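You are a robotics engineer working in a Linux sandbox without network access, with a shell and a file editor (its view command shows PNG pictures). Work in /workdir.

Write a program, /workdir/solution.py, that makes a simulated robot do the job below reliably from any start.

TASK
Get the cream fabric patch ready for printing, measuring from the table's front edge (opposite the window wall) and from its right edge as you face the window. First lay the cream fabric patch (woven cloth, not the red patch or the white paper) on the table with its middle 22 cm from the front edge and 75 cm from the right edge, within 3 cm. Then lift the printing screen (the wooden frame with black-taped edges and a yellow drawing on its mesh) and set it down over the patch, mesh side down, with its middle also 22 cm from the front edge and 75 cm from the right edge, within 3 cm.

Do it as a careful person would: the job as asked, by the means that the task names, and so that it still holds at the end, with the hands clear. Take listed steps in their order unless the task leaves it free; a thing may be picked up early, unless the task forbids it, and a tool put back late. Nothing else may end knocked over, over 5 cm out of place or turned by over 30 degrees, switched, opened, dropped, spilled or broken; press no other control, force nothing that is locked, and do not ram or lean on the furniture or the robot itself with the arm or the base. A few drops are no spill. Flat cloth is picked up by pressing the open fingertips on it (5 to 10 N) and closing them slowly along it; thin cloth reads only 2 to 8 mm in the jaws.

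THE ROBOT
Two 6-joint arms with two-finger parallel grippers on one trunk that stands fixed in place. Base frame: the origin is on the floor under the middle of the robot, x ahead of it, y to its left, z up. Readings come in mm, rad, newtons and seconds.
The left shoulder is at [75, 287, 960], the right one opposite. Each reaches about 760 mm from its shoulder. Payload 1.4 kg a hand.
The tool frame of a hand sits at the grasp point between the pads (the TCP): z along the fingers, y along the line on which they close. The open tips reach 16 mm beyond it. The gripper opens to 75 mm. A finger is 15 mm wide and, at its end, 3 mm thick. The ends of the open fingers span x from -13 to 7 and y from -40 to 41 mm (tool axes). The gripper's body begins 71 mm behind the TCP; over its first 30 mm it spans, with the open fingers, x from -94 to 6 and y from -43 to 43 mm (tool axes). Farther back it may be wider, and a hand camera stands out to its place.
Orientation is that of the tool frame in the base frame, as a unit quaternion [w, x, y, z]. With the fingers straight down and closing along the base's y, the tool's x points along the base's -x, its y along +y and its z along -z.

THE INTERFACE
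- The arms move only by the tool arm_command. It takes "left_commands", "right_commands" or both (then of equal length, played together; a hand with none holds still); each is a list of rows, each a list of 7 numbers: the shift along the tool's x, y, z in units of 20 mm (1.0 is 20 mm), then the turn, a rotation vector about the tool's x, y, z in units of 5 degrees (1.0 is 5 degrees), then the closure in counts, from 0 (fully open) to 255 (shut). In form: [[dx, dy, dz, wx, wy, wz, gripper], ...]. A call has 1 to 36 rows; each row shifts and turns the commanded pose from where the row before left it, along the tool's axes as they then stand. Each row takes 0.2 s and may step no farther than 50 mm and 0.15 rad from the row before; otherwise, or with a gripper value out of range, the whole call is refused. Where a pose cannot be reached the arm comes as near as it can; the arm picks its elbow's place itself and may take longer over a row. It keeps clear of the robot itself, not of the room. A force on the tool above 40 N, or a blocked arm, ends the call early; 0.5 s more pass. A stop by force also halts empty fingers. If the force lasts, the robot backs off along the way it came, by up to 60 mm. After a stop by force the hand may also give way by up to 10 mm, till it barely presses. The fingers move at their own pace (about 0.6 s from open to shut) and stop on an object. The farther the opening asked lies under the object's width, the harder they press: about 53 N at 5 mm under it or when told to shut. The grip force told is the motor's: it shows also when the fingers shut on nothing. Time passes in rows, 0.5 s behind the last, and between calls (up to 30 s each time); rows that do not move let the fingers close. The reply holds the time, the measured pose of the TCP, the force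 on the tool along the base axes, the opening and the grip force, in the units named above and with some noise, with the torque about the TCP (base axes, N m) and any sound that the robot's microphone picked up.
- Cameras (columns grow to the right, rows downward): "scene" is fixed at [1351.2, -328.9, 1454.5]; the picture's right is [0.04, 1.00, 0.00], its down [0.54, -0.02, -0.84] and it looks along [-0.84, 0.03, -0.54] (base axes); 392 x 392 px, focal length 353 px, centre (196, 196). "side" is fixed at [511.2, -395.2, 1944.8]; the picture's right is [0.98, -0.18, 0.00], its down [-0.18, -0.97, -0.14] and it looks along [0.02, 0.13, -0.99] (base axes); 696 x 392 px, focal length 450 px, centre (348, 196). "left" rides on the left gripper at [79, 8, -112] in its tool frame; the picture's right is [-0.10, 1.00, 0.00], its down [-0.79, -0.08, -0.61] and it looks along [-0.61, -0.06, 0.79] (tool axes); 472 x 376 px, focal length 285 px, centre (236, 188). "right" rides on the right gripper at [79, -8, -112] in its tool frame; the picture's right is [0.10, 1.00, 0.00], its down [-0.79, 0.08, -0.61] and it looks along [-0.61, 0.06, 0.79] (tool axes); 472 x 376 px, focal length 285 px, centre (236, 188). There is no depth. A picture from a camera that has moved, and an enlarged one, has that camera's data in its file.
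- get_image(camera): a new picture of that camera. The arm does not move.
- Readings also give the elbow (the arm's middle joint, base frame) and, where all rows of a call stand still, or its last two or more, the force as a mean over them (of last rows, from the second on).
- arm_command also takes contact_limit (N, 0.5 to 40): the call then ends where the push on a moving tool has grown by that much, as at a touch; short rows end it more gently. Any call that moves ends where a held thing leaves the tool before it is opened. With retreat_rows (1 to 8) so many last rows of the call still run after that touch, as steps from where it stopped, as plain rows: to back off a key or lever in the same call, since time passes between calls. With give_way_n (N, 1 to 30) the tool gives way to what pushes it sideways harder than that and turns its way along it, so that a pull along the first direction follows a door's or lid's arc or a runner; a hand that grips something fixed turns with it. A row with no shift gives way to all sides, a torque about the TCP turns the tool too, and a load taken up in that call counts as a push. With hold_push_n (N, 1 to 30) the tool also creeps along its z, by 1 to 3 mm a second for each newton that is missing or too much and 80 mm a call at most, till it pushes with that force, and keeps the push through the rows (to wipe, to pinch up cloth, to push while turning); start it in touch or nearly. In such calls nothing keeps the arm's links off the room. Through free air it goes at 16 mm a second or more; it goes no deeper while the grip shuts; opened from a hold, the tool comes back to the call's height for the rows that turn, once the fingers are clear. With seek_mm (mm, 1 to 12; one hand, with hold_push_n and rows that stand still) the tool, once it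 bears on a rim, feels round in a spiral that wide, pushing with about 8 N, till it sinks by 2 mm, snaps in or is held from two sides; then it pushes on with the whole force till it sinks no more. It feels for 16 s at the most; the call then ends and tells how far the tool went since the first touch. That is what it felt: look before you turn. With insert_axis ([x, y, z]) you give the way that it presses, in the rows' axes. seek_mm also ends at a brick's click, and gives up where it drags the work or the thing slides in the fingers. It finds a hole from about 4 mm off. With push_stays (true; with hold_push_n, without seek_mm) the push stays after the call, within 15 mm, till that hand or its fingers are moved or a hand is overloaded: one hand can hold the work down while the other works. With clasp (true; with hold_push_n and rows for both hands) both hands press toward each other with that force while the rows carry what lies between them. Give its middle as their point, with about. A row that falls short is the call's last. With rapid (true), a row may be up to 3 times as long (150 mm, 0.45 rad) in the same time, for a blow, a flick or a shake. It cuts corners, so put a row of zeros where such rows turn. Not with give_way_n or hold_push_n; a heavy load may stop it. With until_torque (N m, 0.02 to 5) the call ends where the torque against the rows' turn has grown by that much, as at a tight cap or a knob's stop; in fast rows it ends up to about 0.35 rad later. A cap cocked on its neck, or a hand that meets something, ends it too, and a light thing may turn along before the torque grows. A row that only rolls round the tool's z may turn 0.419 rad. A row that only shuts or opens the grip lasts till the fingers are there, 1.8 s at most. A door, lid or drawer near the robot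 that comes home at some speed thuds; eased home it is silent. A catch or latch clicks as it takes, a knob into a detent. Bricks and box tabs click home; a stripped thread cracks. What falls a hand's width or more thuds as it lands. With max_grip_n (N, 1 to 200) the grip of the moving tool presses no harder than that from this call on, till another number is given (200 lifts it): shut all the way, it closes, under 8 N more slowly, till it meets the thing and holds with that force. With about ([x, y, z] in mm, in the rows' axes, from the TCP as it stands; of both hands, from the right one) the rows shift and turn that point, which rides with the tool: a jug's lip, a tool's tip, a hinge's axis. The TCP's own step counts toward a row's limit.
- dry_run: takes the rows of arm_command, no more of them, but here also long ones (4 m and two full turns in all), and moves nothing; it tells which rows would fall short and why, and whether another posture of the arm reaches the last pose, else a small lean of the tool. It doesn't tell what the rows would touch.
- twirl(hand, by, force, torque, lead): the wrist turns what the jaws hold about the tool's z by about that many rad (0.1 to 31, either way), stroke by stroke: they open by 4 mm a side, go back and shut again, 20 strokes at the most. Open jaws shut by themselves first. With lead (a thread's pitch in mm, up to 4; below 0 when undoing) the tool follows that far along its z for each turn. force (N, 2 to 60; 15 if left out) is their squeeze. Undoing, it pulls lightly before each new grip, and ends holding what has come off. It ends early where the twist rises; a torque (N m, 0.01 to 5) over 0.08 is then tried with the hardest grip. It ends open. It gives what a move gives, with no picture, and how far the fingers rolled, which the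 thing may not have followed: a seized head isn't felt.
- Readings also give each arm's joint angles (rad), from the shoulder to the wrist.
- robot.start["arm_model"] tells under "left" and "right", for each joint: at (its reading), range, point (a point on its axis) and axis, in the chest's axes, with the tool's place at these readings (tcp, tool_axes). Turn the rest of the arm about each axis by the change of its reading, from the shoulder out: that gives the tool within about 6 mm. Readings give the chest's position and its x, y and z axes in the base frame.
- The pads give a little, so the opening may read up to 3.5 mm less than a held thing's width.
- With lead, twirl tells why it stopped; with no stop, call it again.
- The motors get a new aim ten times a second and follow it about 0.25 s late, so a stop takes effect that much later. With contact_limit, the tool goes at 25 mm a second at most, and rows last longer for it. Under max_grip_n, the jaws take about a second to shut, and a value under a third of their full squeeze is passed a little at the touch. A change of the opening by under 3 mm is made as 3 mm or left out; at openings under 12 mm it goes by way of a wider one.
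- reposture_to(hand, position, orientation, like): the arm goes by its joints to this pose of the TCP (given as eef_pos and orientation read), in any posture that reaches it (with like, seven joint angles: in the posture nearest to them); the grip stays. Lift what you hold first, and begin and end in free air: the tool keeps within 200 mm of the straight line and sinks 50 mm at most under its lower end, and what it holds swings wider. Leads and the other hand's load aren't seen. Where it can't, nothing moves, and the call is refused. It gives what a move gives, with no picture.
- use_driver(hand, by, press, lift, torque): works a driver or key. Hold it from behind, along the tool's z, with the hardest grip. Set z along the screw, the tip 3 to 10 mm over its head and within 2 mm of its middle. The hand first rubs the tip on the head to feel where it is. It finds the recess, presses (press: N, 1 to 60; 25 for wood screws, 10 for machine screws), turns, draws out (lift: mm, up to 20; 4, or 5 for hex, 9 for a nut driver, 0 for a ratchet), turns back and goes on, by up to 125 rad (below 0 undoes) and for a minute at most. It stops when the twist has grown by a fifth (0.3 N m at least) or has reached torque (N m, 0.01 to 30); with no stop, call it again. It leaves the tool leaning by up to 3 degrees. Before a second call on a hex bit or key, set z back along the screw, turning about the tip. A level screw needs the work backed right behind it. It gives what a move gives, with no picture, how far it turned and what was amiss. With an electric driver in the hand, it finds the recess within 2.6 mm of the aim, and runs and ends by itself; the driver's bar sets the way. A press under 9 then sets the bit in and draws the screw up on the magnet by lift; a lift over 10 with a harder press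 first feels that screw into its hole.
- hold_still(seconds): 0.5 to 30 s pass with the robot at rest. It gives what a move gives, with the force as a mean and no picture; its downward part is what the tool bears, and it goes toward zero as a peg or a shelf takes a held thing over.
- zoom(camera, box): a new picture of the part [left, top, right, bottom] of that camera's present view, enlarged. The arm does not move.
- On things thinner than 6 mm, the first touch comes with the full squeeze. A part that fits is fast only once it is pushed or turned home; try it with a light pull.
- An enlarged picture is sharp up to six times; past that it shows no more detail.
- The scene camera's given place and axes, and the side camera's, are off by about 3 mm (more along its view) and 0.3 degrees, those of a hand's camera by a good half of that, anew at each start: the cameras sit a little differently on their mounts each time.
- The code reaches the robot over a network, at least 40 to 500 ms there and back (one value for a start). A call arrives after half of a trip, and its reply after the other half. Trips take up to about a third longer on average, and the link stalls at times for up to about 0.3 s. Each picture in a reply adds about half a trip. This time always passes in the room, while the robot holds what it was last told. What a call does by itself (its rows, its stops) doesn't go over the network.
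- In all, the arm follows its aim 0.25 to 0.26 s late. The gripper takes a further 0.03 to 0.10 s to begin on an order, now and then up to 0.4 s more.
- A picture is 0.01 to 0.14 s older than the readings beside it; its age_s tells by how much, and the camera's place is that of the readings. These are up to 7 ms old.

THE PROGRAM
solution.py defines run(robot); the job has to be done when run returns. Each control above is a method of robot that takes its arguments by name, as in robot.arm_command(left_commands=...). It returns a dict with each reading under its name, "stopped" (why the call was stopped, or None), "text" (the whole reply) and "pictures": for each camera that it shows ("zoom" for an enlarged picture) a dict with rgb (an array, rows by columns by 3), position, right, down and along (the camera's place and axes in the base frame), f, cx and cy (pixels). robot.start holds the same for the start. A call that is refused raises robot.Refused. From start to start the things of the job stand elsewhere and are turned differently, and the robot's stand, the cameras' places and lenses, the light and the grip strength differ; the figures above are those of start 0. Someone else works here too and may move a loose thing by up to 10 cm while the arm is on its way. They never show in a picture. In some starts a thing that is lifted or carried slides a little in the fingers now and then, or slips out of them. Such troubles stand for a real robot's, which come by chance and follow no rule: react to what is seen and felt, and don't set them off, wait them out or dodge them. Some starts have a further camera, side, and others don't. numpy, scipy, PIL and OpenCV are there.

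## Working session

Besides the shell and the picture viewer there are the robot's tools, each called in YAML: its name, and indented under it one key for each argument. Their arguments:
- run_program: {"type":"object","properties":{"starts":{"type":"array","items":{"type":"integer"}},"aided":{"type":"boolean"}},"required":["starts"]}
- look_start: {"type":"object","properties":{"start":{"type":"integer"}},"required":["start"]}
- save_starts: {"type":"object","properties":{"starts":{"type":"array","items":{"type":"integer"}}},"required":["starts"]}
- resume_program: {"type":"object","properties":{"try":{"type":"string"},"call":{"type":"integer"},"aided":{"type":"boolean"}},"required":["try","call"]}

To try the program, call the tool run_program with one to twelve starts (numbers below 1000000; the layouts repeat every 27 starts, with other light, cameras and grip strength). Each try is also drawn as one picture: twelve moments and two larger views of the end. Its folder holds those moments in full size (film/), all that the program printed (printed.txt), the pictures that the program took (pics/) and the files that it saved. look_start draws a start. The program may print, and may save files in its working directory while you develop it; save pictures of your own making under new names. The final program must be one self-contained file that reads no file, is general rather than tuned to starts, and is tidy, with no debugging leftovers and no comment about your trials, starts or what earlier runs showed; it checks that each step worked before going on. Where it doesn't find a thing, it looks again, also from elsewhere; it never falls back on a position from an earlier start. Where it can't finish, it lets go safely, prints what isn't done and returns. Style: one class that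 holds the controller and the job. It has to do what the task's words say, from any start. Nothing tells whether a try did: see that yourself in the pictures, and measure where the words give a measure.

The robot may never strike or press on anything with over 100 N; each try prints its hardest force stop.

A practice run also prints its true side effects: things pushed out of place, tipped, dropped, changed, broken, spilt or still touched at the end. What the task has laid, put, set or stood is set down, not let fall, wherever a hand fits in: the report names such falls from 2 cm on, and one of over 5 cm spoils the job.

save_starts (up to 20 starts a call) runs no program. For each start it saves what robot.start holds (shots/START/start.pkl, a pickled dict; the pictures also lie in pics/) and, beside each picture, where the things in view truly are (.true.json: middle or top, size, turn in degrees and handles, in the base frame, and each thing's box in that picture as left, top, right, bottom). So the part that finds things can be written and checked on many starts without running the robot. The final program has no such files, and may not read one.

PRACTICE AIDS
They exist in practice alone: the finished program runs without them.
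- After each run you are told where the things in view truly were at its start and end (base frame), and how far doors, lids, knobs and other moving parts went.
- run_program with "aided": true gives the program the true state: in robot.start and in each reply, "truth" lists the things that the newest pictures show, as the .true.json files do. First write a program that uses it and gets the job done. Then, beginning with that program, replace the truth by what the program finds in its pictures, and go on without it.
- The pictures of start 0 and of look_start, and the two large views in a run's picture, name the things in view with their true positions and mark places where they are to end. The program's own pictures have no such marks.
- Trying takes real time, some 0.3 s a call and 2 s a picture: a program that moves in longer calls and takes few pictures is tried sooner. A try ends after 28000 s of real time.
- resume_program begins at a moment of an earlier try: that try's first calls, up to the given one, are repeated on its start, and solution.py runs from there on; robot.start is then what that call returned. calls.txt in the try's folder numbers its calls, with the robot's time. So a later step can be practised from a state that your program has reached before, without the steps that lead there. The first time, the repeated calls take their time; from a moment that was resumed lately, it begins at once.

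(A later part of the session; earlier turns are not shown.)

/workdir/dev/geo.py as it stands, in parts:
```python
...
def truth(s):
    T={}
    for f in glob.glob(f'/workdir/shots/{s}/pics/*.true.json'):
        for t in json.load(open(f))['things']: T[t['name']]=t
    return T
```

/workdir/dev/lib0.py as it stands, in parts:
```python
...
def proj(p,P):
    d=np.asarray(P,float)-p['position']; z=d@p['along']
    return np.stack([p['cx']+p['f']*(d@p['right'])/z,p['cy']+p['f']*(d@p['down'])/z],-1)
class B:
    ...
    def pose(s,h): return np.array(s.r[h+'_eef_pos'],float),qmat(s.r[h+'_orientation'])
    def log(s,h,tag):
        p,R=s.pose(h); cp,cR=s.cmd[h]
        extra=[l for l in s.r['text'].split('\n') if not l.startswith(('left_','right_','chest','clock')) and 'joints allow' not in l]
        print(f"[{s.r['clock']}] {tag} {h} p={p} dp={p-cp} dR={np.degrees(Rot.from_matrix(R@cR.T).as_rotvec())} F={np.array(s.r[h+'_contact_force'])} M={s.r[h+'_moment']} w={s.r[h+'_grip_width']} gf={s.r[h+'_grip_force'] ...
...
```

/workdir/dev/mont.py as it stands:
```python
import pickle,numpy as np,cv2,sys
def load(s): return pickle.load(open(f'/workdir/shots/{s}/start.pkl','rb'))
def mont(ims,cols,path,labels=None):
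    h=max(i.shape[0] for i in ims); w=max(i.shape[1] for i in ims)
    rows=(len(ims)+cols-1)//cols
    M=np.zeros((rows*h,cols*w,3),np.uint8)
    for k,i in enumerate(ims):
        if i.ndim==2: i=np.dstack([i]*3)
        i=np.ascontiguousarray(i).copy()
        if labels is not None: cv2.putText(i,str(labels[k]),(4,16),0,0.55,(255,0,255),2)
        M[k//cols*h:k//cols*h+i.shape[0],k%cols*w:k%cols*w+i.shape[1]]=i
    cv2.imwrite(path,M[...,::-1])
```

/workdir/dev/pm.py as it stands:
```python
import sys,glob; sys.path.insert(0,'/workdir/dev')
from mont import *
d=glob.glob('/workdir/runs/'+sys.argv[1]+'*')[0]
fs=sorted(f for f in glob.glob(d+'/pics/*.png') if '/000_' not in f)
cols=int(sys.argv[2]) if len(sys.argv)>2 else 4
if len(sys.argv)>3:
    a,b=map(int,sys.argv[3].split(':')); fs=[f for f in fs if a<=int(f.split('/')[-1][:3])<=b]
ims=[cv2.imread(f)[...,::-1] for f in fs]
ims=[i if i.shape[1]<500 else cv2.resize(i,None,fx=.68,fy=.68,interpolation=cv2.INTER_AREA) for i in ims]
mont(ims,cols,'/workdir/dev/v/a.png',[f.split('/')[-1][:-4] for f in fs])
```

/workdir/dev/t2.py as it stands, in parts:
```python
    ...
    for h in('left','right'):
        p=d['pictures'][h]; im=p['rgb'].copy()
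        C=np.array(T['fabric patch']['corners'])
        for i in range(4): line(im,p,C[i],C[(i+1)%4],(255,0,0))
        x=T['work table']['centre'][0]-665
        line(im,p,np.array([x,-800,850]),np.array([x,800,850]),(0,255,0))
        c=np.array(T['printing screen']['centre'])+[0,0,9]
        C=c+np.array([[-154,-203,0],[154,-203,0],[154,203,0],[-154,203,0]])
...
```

```bash
cd /workdir; cat runs/007*/printed.txt | cut -c1-220;  python3 dev/pm.py 007 7; python3 -c "
import cv2; i=cv2.imread('/workdir/dev/v/a.png'); cv2.imwrite('/workdir/dev/v/a.png',cv2.resize(i,None,fx=.6,fy=.6,interpolation=cv2.INTER_AREA))"
```

```text
[2.0] go left p=[ 390.4  206.6 1002.5] dp=[-0.6  0.6  2.5] dR=[ 0.3 -0.1  0.3] F=[-2.6 -0.1 -1.2] M=[0.05, 0.06, 0.1] w=74.9 gf=0.2 stop=None []
   truth {'name': 'fabric patch', 'centre': [501.0, 171.0, 851.0], 'top_z': 851.0, 'own_corners': [[387.0, 90.0, 851.0], [605.0, 79.0, 851.0], [614.0, 249.0, 851.0], [396.0, 259.0, 851.0]], 'lies_open': 1.0}
[4.6] go left p=[488.  174.2 897.3] dp=[-3.   3.2  2.3] dR=[0.4 0.1 0.2] F=[-4.1  2.9  1.1] M=[0.06, 0.07, -0.05] w=74.9 gf=0.0 stop=None []
[9.1] press left p=[501.1 168.3 871.9] dp=[10.1 -2.7 26.9] dR=[-1.2 -3.  -0. ] F=[ 3.2  0.3 10.3] M=[-0.15, 0.23, -0.08] w=74.9 gf=0.1 stop=None []
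[14.1] pinch left p=[502.9 164.2 869.6] dp=[11.9 -6.8 24.6] dR=[-2.2 -3.6 -0.2] F=[-4.4  0.8  6.6] M=[-0.02, 0.08, -0.01] w=0.0 gf=39.8 stop=None []
   truth {'name': 'fabric patch', 'centre': [526.0, 193.0, 851.0], 'top_z': 854.0, 'own_corners': [[416.0, 110.0, 851.0], [629.0, 102.0, 851.0], [639.0, 271.0, 851.0], [420.0, 280.0, 851.0]], 'lies_open': 1.0}
[18.6] lift left p=[488.6 169.9 896.9] dp=[-2.4 -1.1 -8.1] dR=[-0.2  1.1  0.1] F=[-0.1  0.  -1.6] M=[-0.08, -0.04, -0.05] w=0.0 gf=39.8 stop=None []
   truth {'name': 'fabric patch', 'centre': [518.0, 196.0, 851.0], 'top_z': 851.0, 'own_corners': [[400.0, 122.0, 851.0], [616.0, 98.0, 851.0], [636.0, 267.0, 851.0], [418.0, 291.0, 851.0]], 'lies_open': 1.0}
[21.8] lower left p=[491.8 169.1 874.5] dp=[ 0.8 -1.9  6.5] dR=[-0.6 -0.2  0.1] F=[ 4.8 -1.1  1.4] M=[-0.01, 0.05, -0.01] w=0.0 gf=40.1 stop=None []
[24.7] open left p=[491.9 169.6 874. ] dp=[ 0.9 -1.4  6. ] dR=[-0.6 -0.2  0.1] F=[-0.1 -0.3  1.1] M=[-0.03, 0.03, 0.0] w=74.9 gf=0.1 stop=None []
[26.0] up left p=[489.2 170.1 911.4] dp=[-1.8 -0.9 -8.6] dR=[-0.1  1.3 -0.1] F=[-5.1  1.  -3. ] M=[-0.08, -0.1, -0.01] w=74.9 gf=0.1 stop=None []
   truth {'name': 'fabric patch', 'centre': [518.0, 196.0, 851.0], 'top_z': 851.0, 'own_corners': [[400.0, 122.0, 851.0], [616.0, 98.0, 851.0], [636.0, 267.0, 851.0], [418.0, 291.0, 851.0]], 'lies_open': 1.0}
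[28.6] go left p=[408.7 231.9 998.2] dp=[ 0.7  0.9 -1.8] dR=[0.2 0.2 0.2] F=[-4.4 -0.1 -3.2] M=[0.03, -0.06, 0.09] w=74.9 gf=0.0 stop=None []
   truth {'name': 'fabric patch', 'centre': [518.0, 196.0, 851.0], 'top_z': 851.0, 'own_corners': [[400.0, 122.0, 851.0], [616.0, 98.0, 851.0], [636.0, 267.0, 851.0], [418.0, 291.0, 851.0]], 'lies_open': 1.0}
[31.1] go left p=[505.2 197.1 896.8] dp=[-2.8  1.1  1.8] dR=[-0.2  0.2 -0.2] F=[-7.7  2.  -1.1] M=[-0.03, 0.03, -0.08] w=74.9 gf=0.1 stop=None []
[35.6] press left p=[516.  195.2 870. ] dp=[ 8.  -0.8 25. ] dR=[-0.8 -2.3 -0.1] F=[ 2.7  0.4 10.4] M=[-0.03, 0.16, -0.03] w=74.9 gf=0.1 stop=None []
[41.1] pinch left p=[523.2 192.  870.4] dp=[15.2 -4.  25.4] dR=[-1.5 -4.4 -0. ] F=[1.3 0.3 7.4] M=[0.04, 0.03, -0.01] w=2.3 gf=52.8 stop=None []
   truth {'name': 'fabric patch', 'centre': [533.0, 187.0, 856.0], 'top_z': 891.0, 'own_corners': [[494.0, 122.0, 875.0], [605.0, 95.0, 851.0], [611.0, 259.0, 851.0], [440.0, 257.0, 851.0]], 'lies_open': 0.65}
[45.7] lift left p=[506.3 196.2 897.5] dp=[-1.7  0.2 -7.5] dR=[-0.2  1.   0.1] F=[-1.3  0.5 -2.7] M=[-0.08, -0.07, 0.03] w=2.3 gf=52.6 stop=None []
   truth {'name': 'fabric patch', 'centre': [515.0, 198.0, 867.0], 'top_z': 897.0, 'own_corners': [[474.0, 130.0, 868.0], [588.0, 113.0, 851.0], [580.0, 275.0, 851.0], [437.0, 270.0, 851.0]], 'lies_open': 0.61}
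[48.9] lower left p=[509.4 195.9 875.4] dp=[ 1.4 -0.1  7.4] dR=[-0.5 -0.6  0.1] F=[ 0.7 -0.9  2.2] M=[-0.04, 0.04, 0.03] w=2.3 gf=52.9 stop=None []
[51.8] open left p=[508.9 197.5 873.8] dp=[0.9 1.5 5.8] dR=[-0.1 -0.4  0.2] F=[-0.7  0.1  2.4] M=[0.0, 0.04, 0.05] w=74.5 gf=0.1 stop=None []
[53.1] up left p=[505.6 198.  911.5] dp=[-2.4  2.  -8.5] dR=[0.1 1.2 0.2] F=[-0.6  0.7 -2.9] M=[-0.02, -0.05, 0.02] w=74.5 gf=0.2 stop=None []
   truth {'name': 'fabric patch', 'centre': [518.0, 196.0, 853.0], 'top_z': 870.0, 'own_corners': [[434.0, 109.0, 851.0], [614.0, 107.0, 851.0], [619.0, 276.0, 851.0], [412.0, 275.0, 851.0]], 'lies_open': 0.9}
[55.8] go left p=[411.8 231.6 999.1] dp=[ 3.8  0.6 -0.9] dR=[-0.3  0.  -0.3] F=[ 0.9 -0.1 -0.4] M=[-0.04, -0.06, -0.01] w=74.5 gf=0.1 stop=None []
   truth {'name': 'fabric patch', 'centre': [518.0, 196.0, 853.0], 'top_z': 870.0, 'own_corners': [[434.0, 109.0, 851.0], [614.0, 107.0, 851.0], [619.0, 276.0, 851.0], [412.0, 275.0, 851.0]], 'lies_open': 0.9}
[58.3] go left p=[506.2 197.9 897.9] dp=[-1.8  1.9  2.9] dR=[-0.5 -0.  -0.1] F=[-9.2  2.4 -1.8] M=[-0.04, 0.05, -0.05] w=74.5 gf=0.1 stop=None []
[62.8] press left p=[518.5 194.  873.3] dp=[10.5 -2.  28.3] dR=[-1.6 -3.3 -0.2] F=[ 1.1  0.  10. ] M=[-0.15, 0.28, -0.09] w=74.5 gf=0.0 stop=None []
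[69.2] pinch left p=[521.3 193.9 869. ] dp=[13.3 -2.1 24. ] dR=[-0.7 -4.2  0.2] F=[-4.4  1.   5. ] M=[0.02, -0.01, -0.01] w=2.0 gf=53.0 stop=None []
   truth {'name': 'fabric patch', 'centre': [532.0, 199.0, 855.0], 'top_z': 874.0, 'own_corners': [[486.0, 116.0, 851.0], [616.0, 115.0, 851.0], [614.0, 281.0, 851.0], [426.0, 260.0, 851.0]], 'lies_open': 0.75}
[73.6] lift left p=[505.4 198.3 896.3] dp=[-2.6  2.3 -8.7] dR=[0.6 0.8 0.2] F=[ 0.5 -0.3 -2.6] M=[0.05, -0.07, 0.01] w=2.0 gf=53.2 stop=None []
   truth {'name': 'fabric patch', 'centre': [514.0, 204.0, 864.0], 'top_z': 902.0, 'own_corners': [[448.0, 137.0, 851.0], [593.0, 118.0, 851.0], [596.0, 281.0, 851.0], [412.0, 260.0, 851.0]], 'lies_open': 0.68}
[76.8] lower left p=[508.5 197.  875.6] dp=[0.5 1.  7.6] dR=[ 0.1 -0.8  0.1] F=[0.4 0.1 1.4] M=[0.05, 0.04, 0.02] w=2.0 gf=53.2 stop=None []
[80.2] open left p=[511.6 197.4 875.3] dp=[3.6 1.4 7.3] dR=[-0.1 -1.3  0.2] F=[ 2.  -0.9  3.2] M=[-0.01, 0.03, -0.02] w=74.9 gf=0.1 stop=None []
[81.5] up left p=[506.3 198.3 911.7] dp=[-1.7  2.3 -8.3] dR=[0.5 1.  0.2] F=[ 0.2  0.1 -2. ] M=[0.03, -0.08, -0.01] w=74.9 gf=0.0 stop=None []
   truth {'name': 'fabric patch', 'centre': [514.0, 198.0, 853.0], 'top_z': 871.0, 'own_corners': [[444.0, 108.0, 851.0], [607.0, 111.0, 851.0], [613.0, 280.0, 851.0], [405.0, 270.0, 851.0]], 'lies_open': 0.88}
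```

View /workdir/dev/v/a.png

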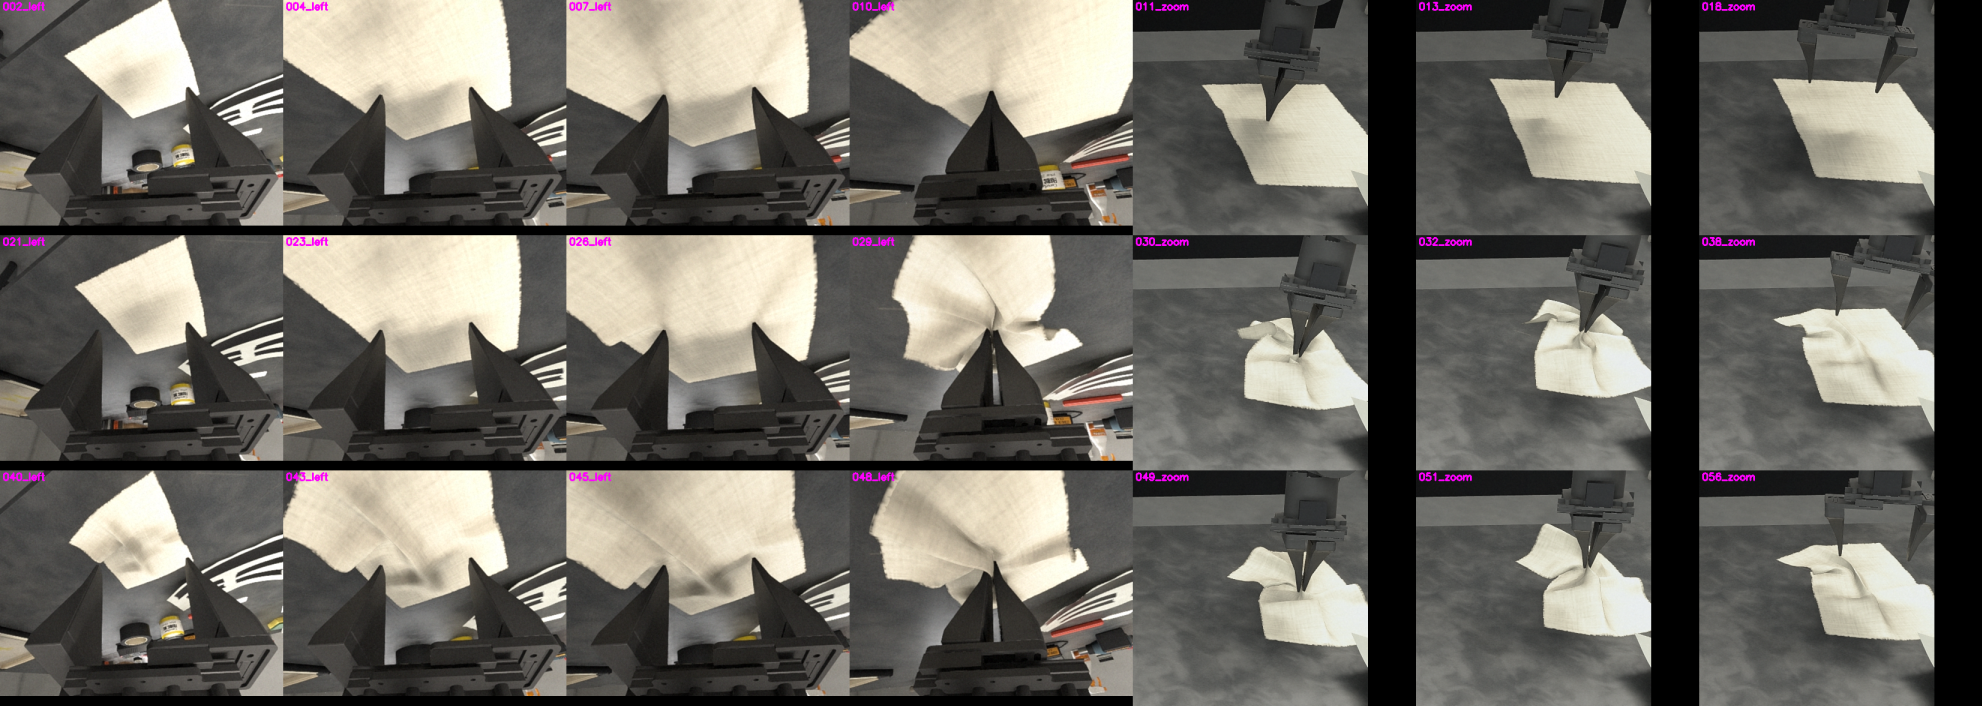

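save_starts:
  starts: [1000,1001,1002,1003,1004,1005,1006,1007,1008,1009,50010,50011,50012,50013,50014,700015,700016,700017,700018,999019]

```text
shots/1000: start.pkl, pics/000_scene.true.json, pics/000_right.true.json, pics/000_left.true.json, pics/000_side.true.json
shots/1001: start.pkl, pics/000_scene.true.json, pics/000_right.true.json, pics/000_left.true.json, pics/000_side.true.json
shots/1002: start.pkl, pics/000_scene.true.json, pics/000_right.true.json, pics/000_left.true.json, pics/000_side.true.json
shots/1003: start.pkl, pics/000_scene.true.json, pics/000_right.true.json, pics/000_left.true.json, pics/000_side.true.json
shots/1004: start.pkl, pics/000_scene.true.json, pics/000_right.true.json, pics/000_left.true.json, pics/000_side.true.json
shots/1005: start.pkl, pics/000_scene.true.json, pics/000_right.true.json, pics/000_left.true.json, pics/000_side.true.json
shots/1006: start.pkl, pics/000_scene.true.json, pics/000_right.true.json, pics/000_left.true.json, pics/000_side.true.json
shots/1007: start.pkl, pics/000_scene.true.json, pics/000_right.true.json, pics/000_left.true.json, pics/000_side.true.json
shots/1008: start.pkl, pics/000_scene.true.json, pics/000_right.true.json, pics/000_left.true.json, pics/000_side.true.json
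shots/1009: start.pkl, pics/000_scene.true.json, pics/000_right.true.json, pics/000_left.true.json, pics/000_side.true.json
shots/50010: start.pkl, pics/000_scene.true.json, pics/000_right.true.json, pics/000_left.true.json, pics/000_side.true.json
shots/50011: start.pkl, pics/000_scene.true.json, pics/000_right.true.json, pics/000_left.true.json, pics/000_side.true.json
shots/50012: start.pkl, pics/000_scene.true.json, pics/000_right.true.json, pics/000_left.true.json, pics/000_side.true.json
shots/50013: start.pkl, pics/000_scene.true.json, pics/000_right.true.json, pics/000_left.true.json, pics/000_side.true.json
shots/50014: start.pkl, pics/000_scene.true.json, pics/000_right.true.json, pics/000_left.true.json, pics/000_side.true.json
shots/700015: start.pkl, pics/000_scene.true.json, pics/000_right.true.json, pics/000_left.true.json, pics/000_side.true.json
shots/700016: start.pkl, pics/000_scene.true.json, pics/000_right.true.json, pics/000_left.true.json, pics/000_side.true.json
shots/700017: start.pkl, pics/000_scene.true.json, pics/000_right.true.json, pics/000_left.true.json, pics/000_side.true.json
shots/700018: start.pkl, pics/000_scene.true.json, pics/000_right.true.json, pics/000_left.true.json, pics/000_side.true.json
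shots/999019: start.pkl, pics/000_scene.true.json, pics/000_right.true.json, pics/000_left.true.json, pics/000_side.true.json
```

save_starts:
  starts: [40,41,42,43,44,45,46,47,48,49,50,51,52,53,54,55,56,57,58,59]

```text
shots/40: start.pkl, pics/000_scene.true.json, pics/000_right.true.json, pics/000_left.true.json, pics/000_side.true.json
shots/41: start.pkl, pics/000_scene.true.json, pics/000_right.true.json, pics/000_left.true.json, pics/000_side.true.json
shots/42: start.pkl, pics/000_scene.true.json, pics/000_right.true.json, pics/000_left.true.json, pics/000_side.true.json
shots/43: start.pkl, pics/000_scene.true.json, pics/000_right.true.json, pics/000_left.true.json, pics/000_side.true.json
shots/44: start.pkl, pics/000_scene.true.json, pics/000_right.true.json, pics/000_left.true.json, pics/000_side.true.json
shots/45: start.pkl, pics/000_scene.true.json, pics/000_right.true.json, pics/000_left.true.json, pics/000_side.true.json
shots/46: start.pkl, pics/000_scene.true.json, pics/000_right.true.json, pics/000_left.true.json, pics/000_side.true.json
shots/47: start.pkl, pics/000_scene.true.json, pics/000_right.true.json, pics/000_left.true.json, pics/000_side.true.json
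shots/48: start.pkl, pics/000_scene.true.json, pics/000_right.true.json, pics/000_left.true.json, pics/000_side.true.json
shots/49: start.pkl, pics/000_scene.true.json, pics/000_right.true.json, pics/000_left.true.json, pics/000_side.true.json
shots/50: start.pkl, pics/000_scene.true.json, pics/000_right.true.json, pics/000_left.true.json, pics/000_side.true.json
shots/51: start.pkl, pics/000_scene.true.json, pics/000_right.true.json, pics/000_left.true.json, pics/000_side.true.json
shots/52: start.pkl, pics/000_scene.true.json, pics/000_right.true.json, pics/000_left.true.json, pics/000_side.true.json
shots/53: start.pkl, pics/000_scene.true.json, pics/000_right.true.json, pics/000_left.true.json, pics/000_side.true.json
shots/54: start.pkl, pics/000_scene.true.json, pics/000_right.true.json, pics/000_left.true.json, pics/000_side.true.json
shots/55: start.pkl, pics/000_scene.true.json, pics/000_right.true.json, pics/000_left.true.json, pics/000_side.true.json
shots/56: start.pkl, pics/000_scene.true.json, pics/000_right.true.json, pics/000_left.true.json, pics/000_side.true.json
shots/57: start.pkl, pics/000_scene.true.json, pics/000_right.true.json, pics/000_left.true.json, pics/000_side.true.json
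shots/58: start.pkl, pics/000_scene.true.json, pics/000_right.true.json, pics/000_left.true.json, pics/000_side.true.json
shots/59: start.pkl, pics/000_scene.true.json, pics/000_right.true.json, pics/000_left.true.json, pics/000_side.true.json
```

```bash
cd /workdir; cat > dev/t3.py <<'E'
import sys,os; sys.path.insert(0,'dev')
from mont import *; from geo import *
S=sorted(int(x) for x in os.listdir('shots'))
for s in S:
    d=load(s); T=truth(s); t=T['work table']['centre']; x0=t[0]-665; y0=t[1]-766
    o=[]
    for c in('scene','side'):
        if c not in d['pictures']: o.append('NONE'); continue
        p=d['pictures'][c]; H,W=p['rgb'].shape[:2]
        def vis(P):
            uv=proj(p,P); return (uv[:,0]>4)&(uv[:,0]<W-4)&(uv[:,1]>4)&(uv[:,1]<H-4)
        r=vis(np.linspace([x0,y0,850],[x0+700,y0,850],70)).sum()*10
        f=vis(np.linspace([x0,y0,850],[x0,y0+1500,850],150)).sum()*10
        o.append((int(r),int(f),int(vis(np.array(T['fabric patch']['corners'])).sum())))
    print(s,o,T['printing screen']['yaw'],T['work table']['yaw'],T['work table']['foot_top_z'][1],end=' | ' if S.index(s)%2==0 else '\n')
E
python3 dev/t3.py
```

```text
0 [(370, 1120, 3), (200, 960, 4)] -90.0 -90.0 850.0 | 1 [(260, 1000, 3), (440, 1240, 4)] -90.0 -90.0 850.0
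2 [(0, 1210, 4), (340, 1240, 4)] -90.0 -90.0 850.0 | 3 [(380, 1070, 3), (440, 1430, 4)] -90.0 -90.0 850.0
4 [(60, 1120, 3), (400, 960, 3)] -90.0 -90.0 850.0 | 5 [(490, 1050, 4), (500, 1270, 4)] -90.0 -90.0 850.0
6 [(80, 1260, 4), (360, 1230, 4)] -90.0 -90.0 850.0 | 7 [(350, 980, 3), (260, 970, 3)] -90.0 -90.0 850.0
8 [(130, 1100, 3), (0, 1040, 4)] -90.0 -90.0 850.0 | 9 [(0, 1080, 3), (460, 1160, 4)] -90.0 -90.0 850.0
10 [(420, 1000, 3), (0, 940, 4)] -90.0 -90.0 850.0 | 11 [(0, 980, 3), (160, 1260, 4)] -90.0 -90.0 850.0
12 [(480, 1040, 4), (690, 1490, 4)] -90.0 -90.0 850.0 | 13 [(230, 1070, 3), (690, 1210, 4)] -90.0 -90.0 850.0
14 [(390, 1040, 3), (370, 1490, 4)] -90.0 -90.0 850.0 | 15 [(0, 1130, 4), (350, 1230, 4)] -90.0 -90.0 850.0
16 [(170, 1060, 3), (0, 910, 3)] -90.0 -90.0 850.0 | 17 [(300, 1060, 3), (250, 1150, 4)] -90.0 -90.0 850.0
18 [(270, 1060, 3), (320, 1250, 4)] -90.0 -90.0 850.0 | 19 [(450, 1060, 4), (610, 1120, 4)] -90.0 -90.0 850.0
20 [(330, 1070, 3), (330, 1170, 4)] -90.0 -90.0 850.0 | 21 [(350, 1090, 3), (630, 1430, 4)] -90.0 -90.0 850.0
22 [(500, 1040, 4), (70, 1070, 4)] -90.0 -90.0 850.0 | 23 [(450, 1040, 4), (510, 980, 4)] -90.0 -90.0 850.0
24 [(380, 1010, 4), (0, 940, 4)] -90.0 -90.0 850.0 | 25 [(230, 1040, 3), (390, 1100, 4)] -90.0 -90.0 850.0
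26 [(480, 1040, 4), (570, 1070, 4)] -90.0 -90.0 850.0 | 27 [(0, 1130, 3), (260, 910, 3)] -90.0 -90.0 850.0
28 [(180, 1040, 3), (370, 1500, 4)] -90.0 -90.0 850.0 | 29 [(0, 1110, 3), (520, 1140, 4)] -90.0 -90.0 850.0
30 [(400, 1040, 4), (420, 1280, 4)] -90.0 -90.0 850.0 | 31 [(410, 1080, 3), (440, 1150, 4)] -90.0 -90.0 850.0
32 [(490, 1070, 4), (530, 1130, 4)] -90.0 -90.0 850.0 | 33 [(0, 1260, 4), (190, 1200, 4)] -90.0 -90.0 850.0
34 [(300, 1050, 3), (670, 1170, 4)] -90.0 -90.0 850.0 | 35 [(0, 1130, 4), (300, 1150, 4)] -90.0 -90.0 850.0
36 [(20, 1320, 4), (490, 1330, 4)] -90.0 -90.0 850.0 | 37 [(230, 1060, 3), (320, 1110, 4)] -90.0 -90.0 850.0
38 [(0, 1050, 3), (0, 1010, 4)] -90.0 -90.0 850.0 | 39 [(230, 1160, 3), (580, 1120, 4)] -90.0 -90.0 850.0
40 [(310, 1080, 3), (420, 1390, 4)] -90.0 -90.0 850.0 | 41 [(0, 1140, 3), (700, 1500, 4)] -90.0 -90.0 850.0
42 [(460, 1030, 4), (510, 1290, 4)] -90.0 -90.0 850.0 | 43 [(230, 1020, 2), (610, 1210, 4)] -90.0 -90.0 850.0
44 [(320, 1050, 3), (370, 990, 4)] -90.0 -90.0 850.0 | 45 [(410, 1050, 4), (60, 850, 3)] -90.0 -90.0 850.0
46 [(400, 1080, 3), (600, 1120, 3)] -90.0 -90.0 850.0 | 47 [(330, 1080, 3), (600, 1480, 4)] -90.0 -90.0 850.0
48 [(0, 1100, 3), (590, 1200, 4)] -90.0 -90.0 850.0 | 49 [(490, 1050, 4), (410, 980, 4)] -90.0 -90.0 850.0
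50 [(460, 1040, 4), (450, 1100, 4)] -90.0 -90.0 850.0 | 51 [(80, 1070, 3), (0, 910, 4)] -90.0 -90.0 850.0
52 [(300, 980, 3), (180, 1210, 4)] -90.0 -90.0 850.0 | 53 [(350, 1440, 4), (700, 1460, 4)] -90.0 -90.0 850.0
54 [(620, 1120, 4), (660, 1220, 4)] -90.0 -90.0 850.0 | 55 [(240, 1020, 2), (640, 1440, 4)] -90.0 -90.0 850.0
56 [(440, 960, 3), (470, 1290, 4)] -90.0 -90.0 850.0 | 57 [(390, 1050, 3), (700, 1500, 4)] -90.0 -90.0 850.0
58 [(240, 1140, 3), (300, 960, 3)] -90.0 -90.0 850.0 | 59 [(500, 1080, 4), (700, 1230, 4)] -90.0 -90.0 850.0
1000 [(270, 960, 3), (110, 990, 4)] -90.0 -90.0 850.0 | 1001 [(230, 1080, 3), (650, 1040, 4)] -90.0 -90.0 850.0
1002 [(370, 1070, 3), (410, 1160, 4)] -90.0 -90.0 850.0 | 1003 [(430, 1040, 4), (700, 1420, 4)] -90.0 -90.0 850.0
1004 [(490, 1020, 4), (580, 1210, 4)] -90.0 -90.0 850.0 | 1005 [(480, 1020, 4), (680, 1240, 4)] -90.0 -90.0 850.0
1006 [(250, 1090, 3), (690, 1490, 4)] -90.0 -90.0 850.0 | 1007 [(0, 1080, 3), (170, 1100, 4)] -90.0 -90.0 850.0
1008 [(180, 1140, 3), (700, 1200, 4)] -90.0 -90.0 850.0 | 1009 [(390, 1040, 3), (460, 1220, 4)] -90.0 -90.0 850.0
50010 [(390, 1030, 4), (0, 930, 4)] -90.0 -90.0 850.0 | 50011 [(0, 1100, 3), (700, 1260, 4)] -90.0 -90.0 850.0
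50012 [(310, 1040, 3), (360, 1010, 4)] -90.0 -90.0 850.0 | 50013 [(140, 1110, 3), (480, 1160, 4)] -90.0 -90.0 850.0
50014 [(360, 1020, 3), (570, 1200, 4)] -90.0 -90.0 850.0 | 700015 [(400, 1060, 4), (360, 1080, 4)] -90.0 -90.0 850.0
700016 [(300, 1450, 4), (390, 1120, 4)] -90.0 -90.0 850.0 | 700017 [(360, 1030, 3), (700, 1190, 4)] -90.0 -90.0 850.0
700018 [(110, 1060, 3), (220, 1170, 4)] -90.0 -90.0 850.0 | 999019 [(420, 1060, 3), (430, 1100, 4)] -90.0 -90.0 850.0
```

```bash
cd /workdir; cat > dev/vis.py <<'E'
import numpy as np, cv2
from scipy import ndimage
from scipy.spatial.transform import Rotation
UP=np.array([0.,0.,1.])
def turn(v): return Rotation.from_rotvec(np.asarray(v,float),degrees=True).as_matrix()
def project(pic,pts):
    d=pts-pic['position']; z=np.maximum(d@pic['along'],1e-3)
    return np.stack([pic['cx']+pic['f']*(d@pic['right'])/z, pic['cy']+pic['f']*(d@pic['down'])/z],-1)
def prepare(pic,mask=None):
    v=dict(pic)
    rgb=pic['rgb'].astype(np.float32)
    v['pale']=np.log(np.minimum(rgb[...,1],rgb.mean(-1))+20)
    if mask is not None: v['pale'][mask]=np.nan
    return v
def sample(view,pts,key='pale'):
    uv=project(view,pts)-0.5
    return ndimage.map_coordinates(view[key],[uv[...,1],uv[...,0]],order=1,cval=np.nan)
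def outline(size,corner,step=8):
    P=[];N=[]
    for a in (0,1):
        half=size[1-a]/2-corner
        for s in (1,-1):
            for t in np.linspace(-half,half,int(2*half/step)+1):
                p=np.zeros(3); n=np.zeros(3); p[a]=s*size[a]/2; p[1-a]=t; n[a]=s
                P.append(p);N.append(n)
    return np.array(P),np.array(N)
def grid(xs,ys,z):
    X,Y=np.meshgrid(xs,ys,indexing='ij'); return np.stack([X,Y,np.full(X.shape,float(z))],-1)
def candidates(views,shape,z,count=5,res=5.):
    xs=np.arange(100,1150,res); ys=np.arange(-1000,900,res)
    G=grid(xs,ys,z); gx=np.zeros(G.shape[:2]); gy=gx.copy(); seen=gx.copy()
    for v in views:
        m=ndimage.gaussian_filter(sample(v,G),1.0,truncate=2)
        a,b=np.gradient(m); ok=np.isfinite(a+b); n=np.hypot(a,b)+0.06
        gx+=np.where(ok,a/n,0); gy+=np.where(ok,b/n,0); seen+=ok
    gx,gy=[(g/np.maximum(seen,1)).astype(np.float32) for g in (gx,gy)]
    seen=(seen>0).astype(np.float32)
    P,N=shape; k=int(np.linalg.norm(P,axis=1).max()/res)+2
    best=np.full(gx.shape,-1.); arg=np.zeros(gx.shape)
    for yaw in range(-90,90,4):
        R=turn([0,0,yaw]); i,j=np.round((P@R.T)[:,:2]/res+k).astype(int).T; n=N@R.T
        tot=[]
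        for img,w in ((gx,-n[:,0]),(gy,-n[:,1]),(seen,1)):
            K=np.zeros((2*k+1,2*k+1),np.float32); np.add.at(K,(i,j),w)
            tot.append(cv2.filter2D(img,-1,K,borderType=cv2.BORDER_CONSTANT))
        sc=(tot[0]+tot[1])/(0.5*tot[2]+0.5*len(P))
        arg[sc>best]=yaw; best=np.maximum(best,sc)
    out=[]
    for _ in range(count):
        i,j=np.unravel_index(best.argmax(),best.shape)
        out.append((best[i,j],G[i,j].copy(),turn([0,0,arg[i,j]])))
        best[np.linalg.norm(G-G[i,j],axis=-1)<50]=-1
    return out
def trace(view,pts,nor,reach):
    """offset of the bright-to-dark step along each normal, its contrast, and mm per pixel"""
    tan=np.cross(UP,nor)
    a=project(view,pts); dn=project(view,pts+nor)-a; dt=project(view,pts+tan)-a
    px=np.linalg.norm(dt,axis=1)/np.maximum(np.abs(dn[:,0]*dt[:,1]-dn[:,1]*dt[:,0]),1e-6)
    px=np.clip(px,0.2,30)
    s=np.linspace(-1,1,41)[None]*np.maximum(reach,2.5*px)[:,None]
    w=np.maximum(1.0*px,s[:,1]-s[:,0])[:,None]
    def prof(o): return np.mean([sample(view,pts[:,None]+o[...,None]*nor[:,None]+t*tan[:,None]) for t in(-2.5,0,2.5)],0)
    d=prof(s-w)-prof(s+w)
    full=np.isfinite(d[:,12:29]).all(1)
    d=np.nan_to_num(d); r=np.arange(len(pts)); k=(d*(1-0.3*np.linspace(-1,1,41)**2)).argmax(1)
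    top=d[r,k]
    near=np.abs(s-s[r,k][:,None])<=1.5*w
    wt=np.maximum(d-0.6*top[:,None],0)*near+1e-9
    off=(wt*s).sum(1)/wt.sum(1)
    return off,np.where(full,top,np.nan),px
def fit(views,shapes,pose,slack,pivot=None,reaches=(20,12,8,6,6)):
    """slack: prior sigma (mm x3, deg x3) about pivot"""
    p,R=pose[0].copy(),pose[1].copy(); c=p.copy() if pivot is None else pivot.copy(); tot=np.zeros(6); slack=np.asarray(slack,float)
    for reach in reaches:
        A=[];b=[];sg=[];seen=0
        for v,(P,N) in zip(views,shapes):
            pts=p+P@R.T; nor=N@R.T
            off,con,px=trace(v,pts,nor,reach); seen+=np.isfinite(con).sum(); ok=con>0.1
            ray=pts-v['position']
            e=nor-R[:,2]*((ray*nor).sum(1)/(ray@R[:,2]))[:,None]
            A.append(np.c_[e,np.radians(np.cross(pts-c,e))][ok]); b.append(off[ok]); sg.append(np.hypot(0.5*px,1.0)[ok])
        A,b,sg=np.concatenate(A),np.concatenate(b),np.concatenate(sg)
        x=np.zeros(6)
        for soft in (reach,reach/2,reach/4,reach/4,reach/4):
            w=1/sg**2/(1+((b-A@x)/np.maximum(soft,1.5*sg))**2)**2/4
            H=A.T@(A*w[:,None])+np.diag(slack**-2)
            x=np.linalg.solve(H,A.T@(w*b)-tot/slack**2)
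        T=turn(x[3:]); p=c+x[:3]+T@(p-c); c=c+x[:3]; R=T@R; tot+=x
    good=np.abs(b-A@x)<np.maximum(4,2*sg)
    return (p,R),good.sum()/max(seen,1),np.sqrt(np.diag(np.linalg.inv(H))),seen
E
cat > dev/t4.py <<'E'
import sys,os,time; sys.path.insert(0,'dev')
from mont import load; from geo import truth; from vis import *
np.set_printoptions(precision=1,suppress=True,linewidth=220)
S=sorted(int(x) for x in os.listdir('shots'))
SC=outline((291,394.5),42); PA=outline((218,170),8)
res={}
for s in S:
    d=load(s); T=truth(s)
    for cams in (['scene'],['side']):
        V=[prepare(d['pictures'][c]) for c in cams]
        for name,shape,z,key in (('scr',SC,868,'printing screen'),('pat',PA,851,'fabric patch')):
            t=time.time()
            C=candidates(V,shape,z); tc=np.array(T[key]['centre'])
            k=int(np.argmin([np.linalg.norm(c[1][:2]-tc[:2]) for c in C]))
            (p,R),q,sd,n=fit(V,[shape]*len(V),C[k][1:],[30,30,.01,.001,.001,10])
            (p2,R2),q2,sd2,n=fit(V,[shape]*len(V),(p,R),[50,50,50,.001,.001,10],reaches=(8,6,6))
            oth=max(c[0] for i,c in enumerate(C) if i!=k)
            res.setdefault((cams[0],name),[]).append([s,k,C[k][0],oth,*(p-tc)[:2],np.degrees(np.arctan2(R[1,0],R[0,0])),q,n/len(shape[0]),p2[2]-z,time.time()-t])
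np.set_printoptions(precision=2)
for k,v in res.items():
    v=np.array(v); print(k,'[s rank score other dx dy yaw q vis dz t]'); 
    for nm,f in(('mean',np.mean),('sd',np.std),('min',np.min),('max',np.max)): print('  ',nm,f(v,0)[1:])
    print('   notfirst',v[v[:,1]>0][:,:4].tolist())
E
python3 dev/t4.py
```

```text
('scene', 'scr') [s rank score other dx dy yaw q vis dz t]
   mean [ 0.    0.82  0.5  -0.85  3.09  0.01  0.96  1.    1.77  0.44]
   sd [0.   0.02 0.02 4.9  4.4  0.34 0.07 0.   4.61 0.01]
   min [  0.     0.75   0.45 -10.49  -9.77  -1.98   0.53   1.   -14.04   0.42]
   max [ 0.    0.85  0.56 13.95 17.37  0.85  1.    1.   12.5   0.47]
   notfirst []
('scene', 'pat') [s rank score other dx dy yaw q vis dz t]
   mean [ 0.01  0.7   0.47  0.65 -0.13 -2.75  0.98  0.93  3.44  0.52]
   sd [0.11 0.06 0.03 5.3  4.82 0.33 0.06 0.08 5.37 0.02]
   min [  0.     0.54   0.42 -13.18 -11.84  -4.82   0.75   0.7  -13.05   0.49]
   max [ 1.    0.82  0.61 14.92  9.38 -2.19  1.    1.   19.29  0.58]
   notfirst [[700016.0, 1.0, 0.5708351135253906, 0.6099895238876343]]
('side', 'scr') [s rank score other dx dy yaw q vis dz t]
   mean [ 0.    0.82  0.5  -0.71  2.15  0.03  0.98  0.99  2.21  0.44]
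   sd [0.   0.02 0.02 2.64 2.77 0.1  0.03 0.03 3.29 0.02]
   min [ 0.    0.69  0.45 -5.95 -4.31 -0.26  0.82  0.82 -5.6   0.41]
   max [0.   0.84 0.57 5.04 9.27 0.3  1.   1.   8.56 0.48]
   notfirst []
('side', 'pat') [s rank score other dx dy yaw q vis dz t]
   mean [ 0.35  0.67  0.57  4.06  1.47 -4.07  0.88  0.99  3.11  0.52]
   sd [ 0.79  0.09  0.07 26.05 14.57  9.53  0.12  0.03  6.54  0.02]
   min [  0.     0.45   0.43  -7.06  -7.61 -88.7    0.59   0.78 -14.89   0.49]
   max [  4.     0.82   0.64 234.19 128.01  -2.35   1.     1.    18.73   0.56]
   notfirst [[1.0, 2.0, 0.49373435974121094, 0.5519601702690125], [3.0, 2.0, 0.6028155088424683, 0.6301608681678772], [6.0, 1.0, 0.6124278903007507, 0.625113844871521], [12.0, 1.0, 0.5899486541748047, 0.5951487421989441], [15.0, 3.0, 0.5680936574935913, 0.6188753843307495], [30.0, 2.0, 0.5837898850440979, 0.6206077337265015], [39.0, 2.0, 0.47514069080352783, 0.5574653148651123], [41.0, 1.0, 0.5777693390846252, 0.6320470571517944], [43.0, 1.0, 0.6122411489486694, 0.626833975315094], [47.0, 4.0, 0.44677409529685974, 0.6190482974052429], [54.0, 2.0, 0.5132002830505371, 0.6206921935081482], [57.0, 1.0, 0.5560359358787537, 0.6114819645881653], [59.0, 1.0, 0.6273613572120667, 0.6297918558120728], [1001.0, 2.0, 0.5881413221359253, 0.6423928737640381], [1003.0, 2.0, 0.4615117907524109, 0.6023790240287781], [50012.0, 1.0, 0.47190284729003906, 0.47814884781837463]]
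```

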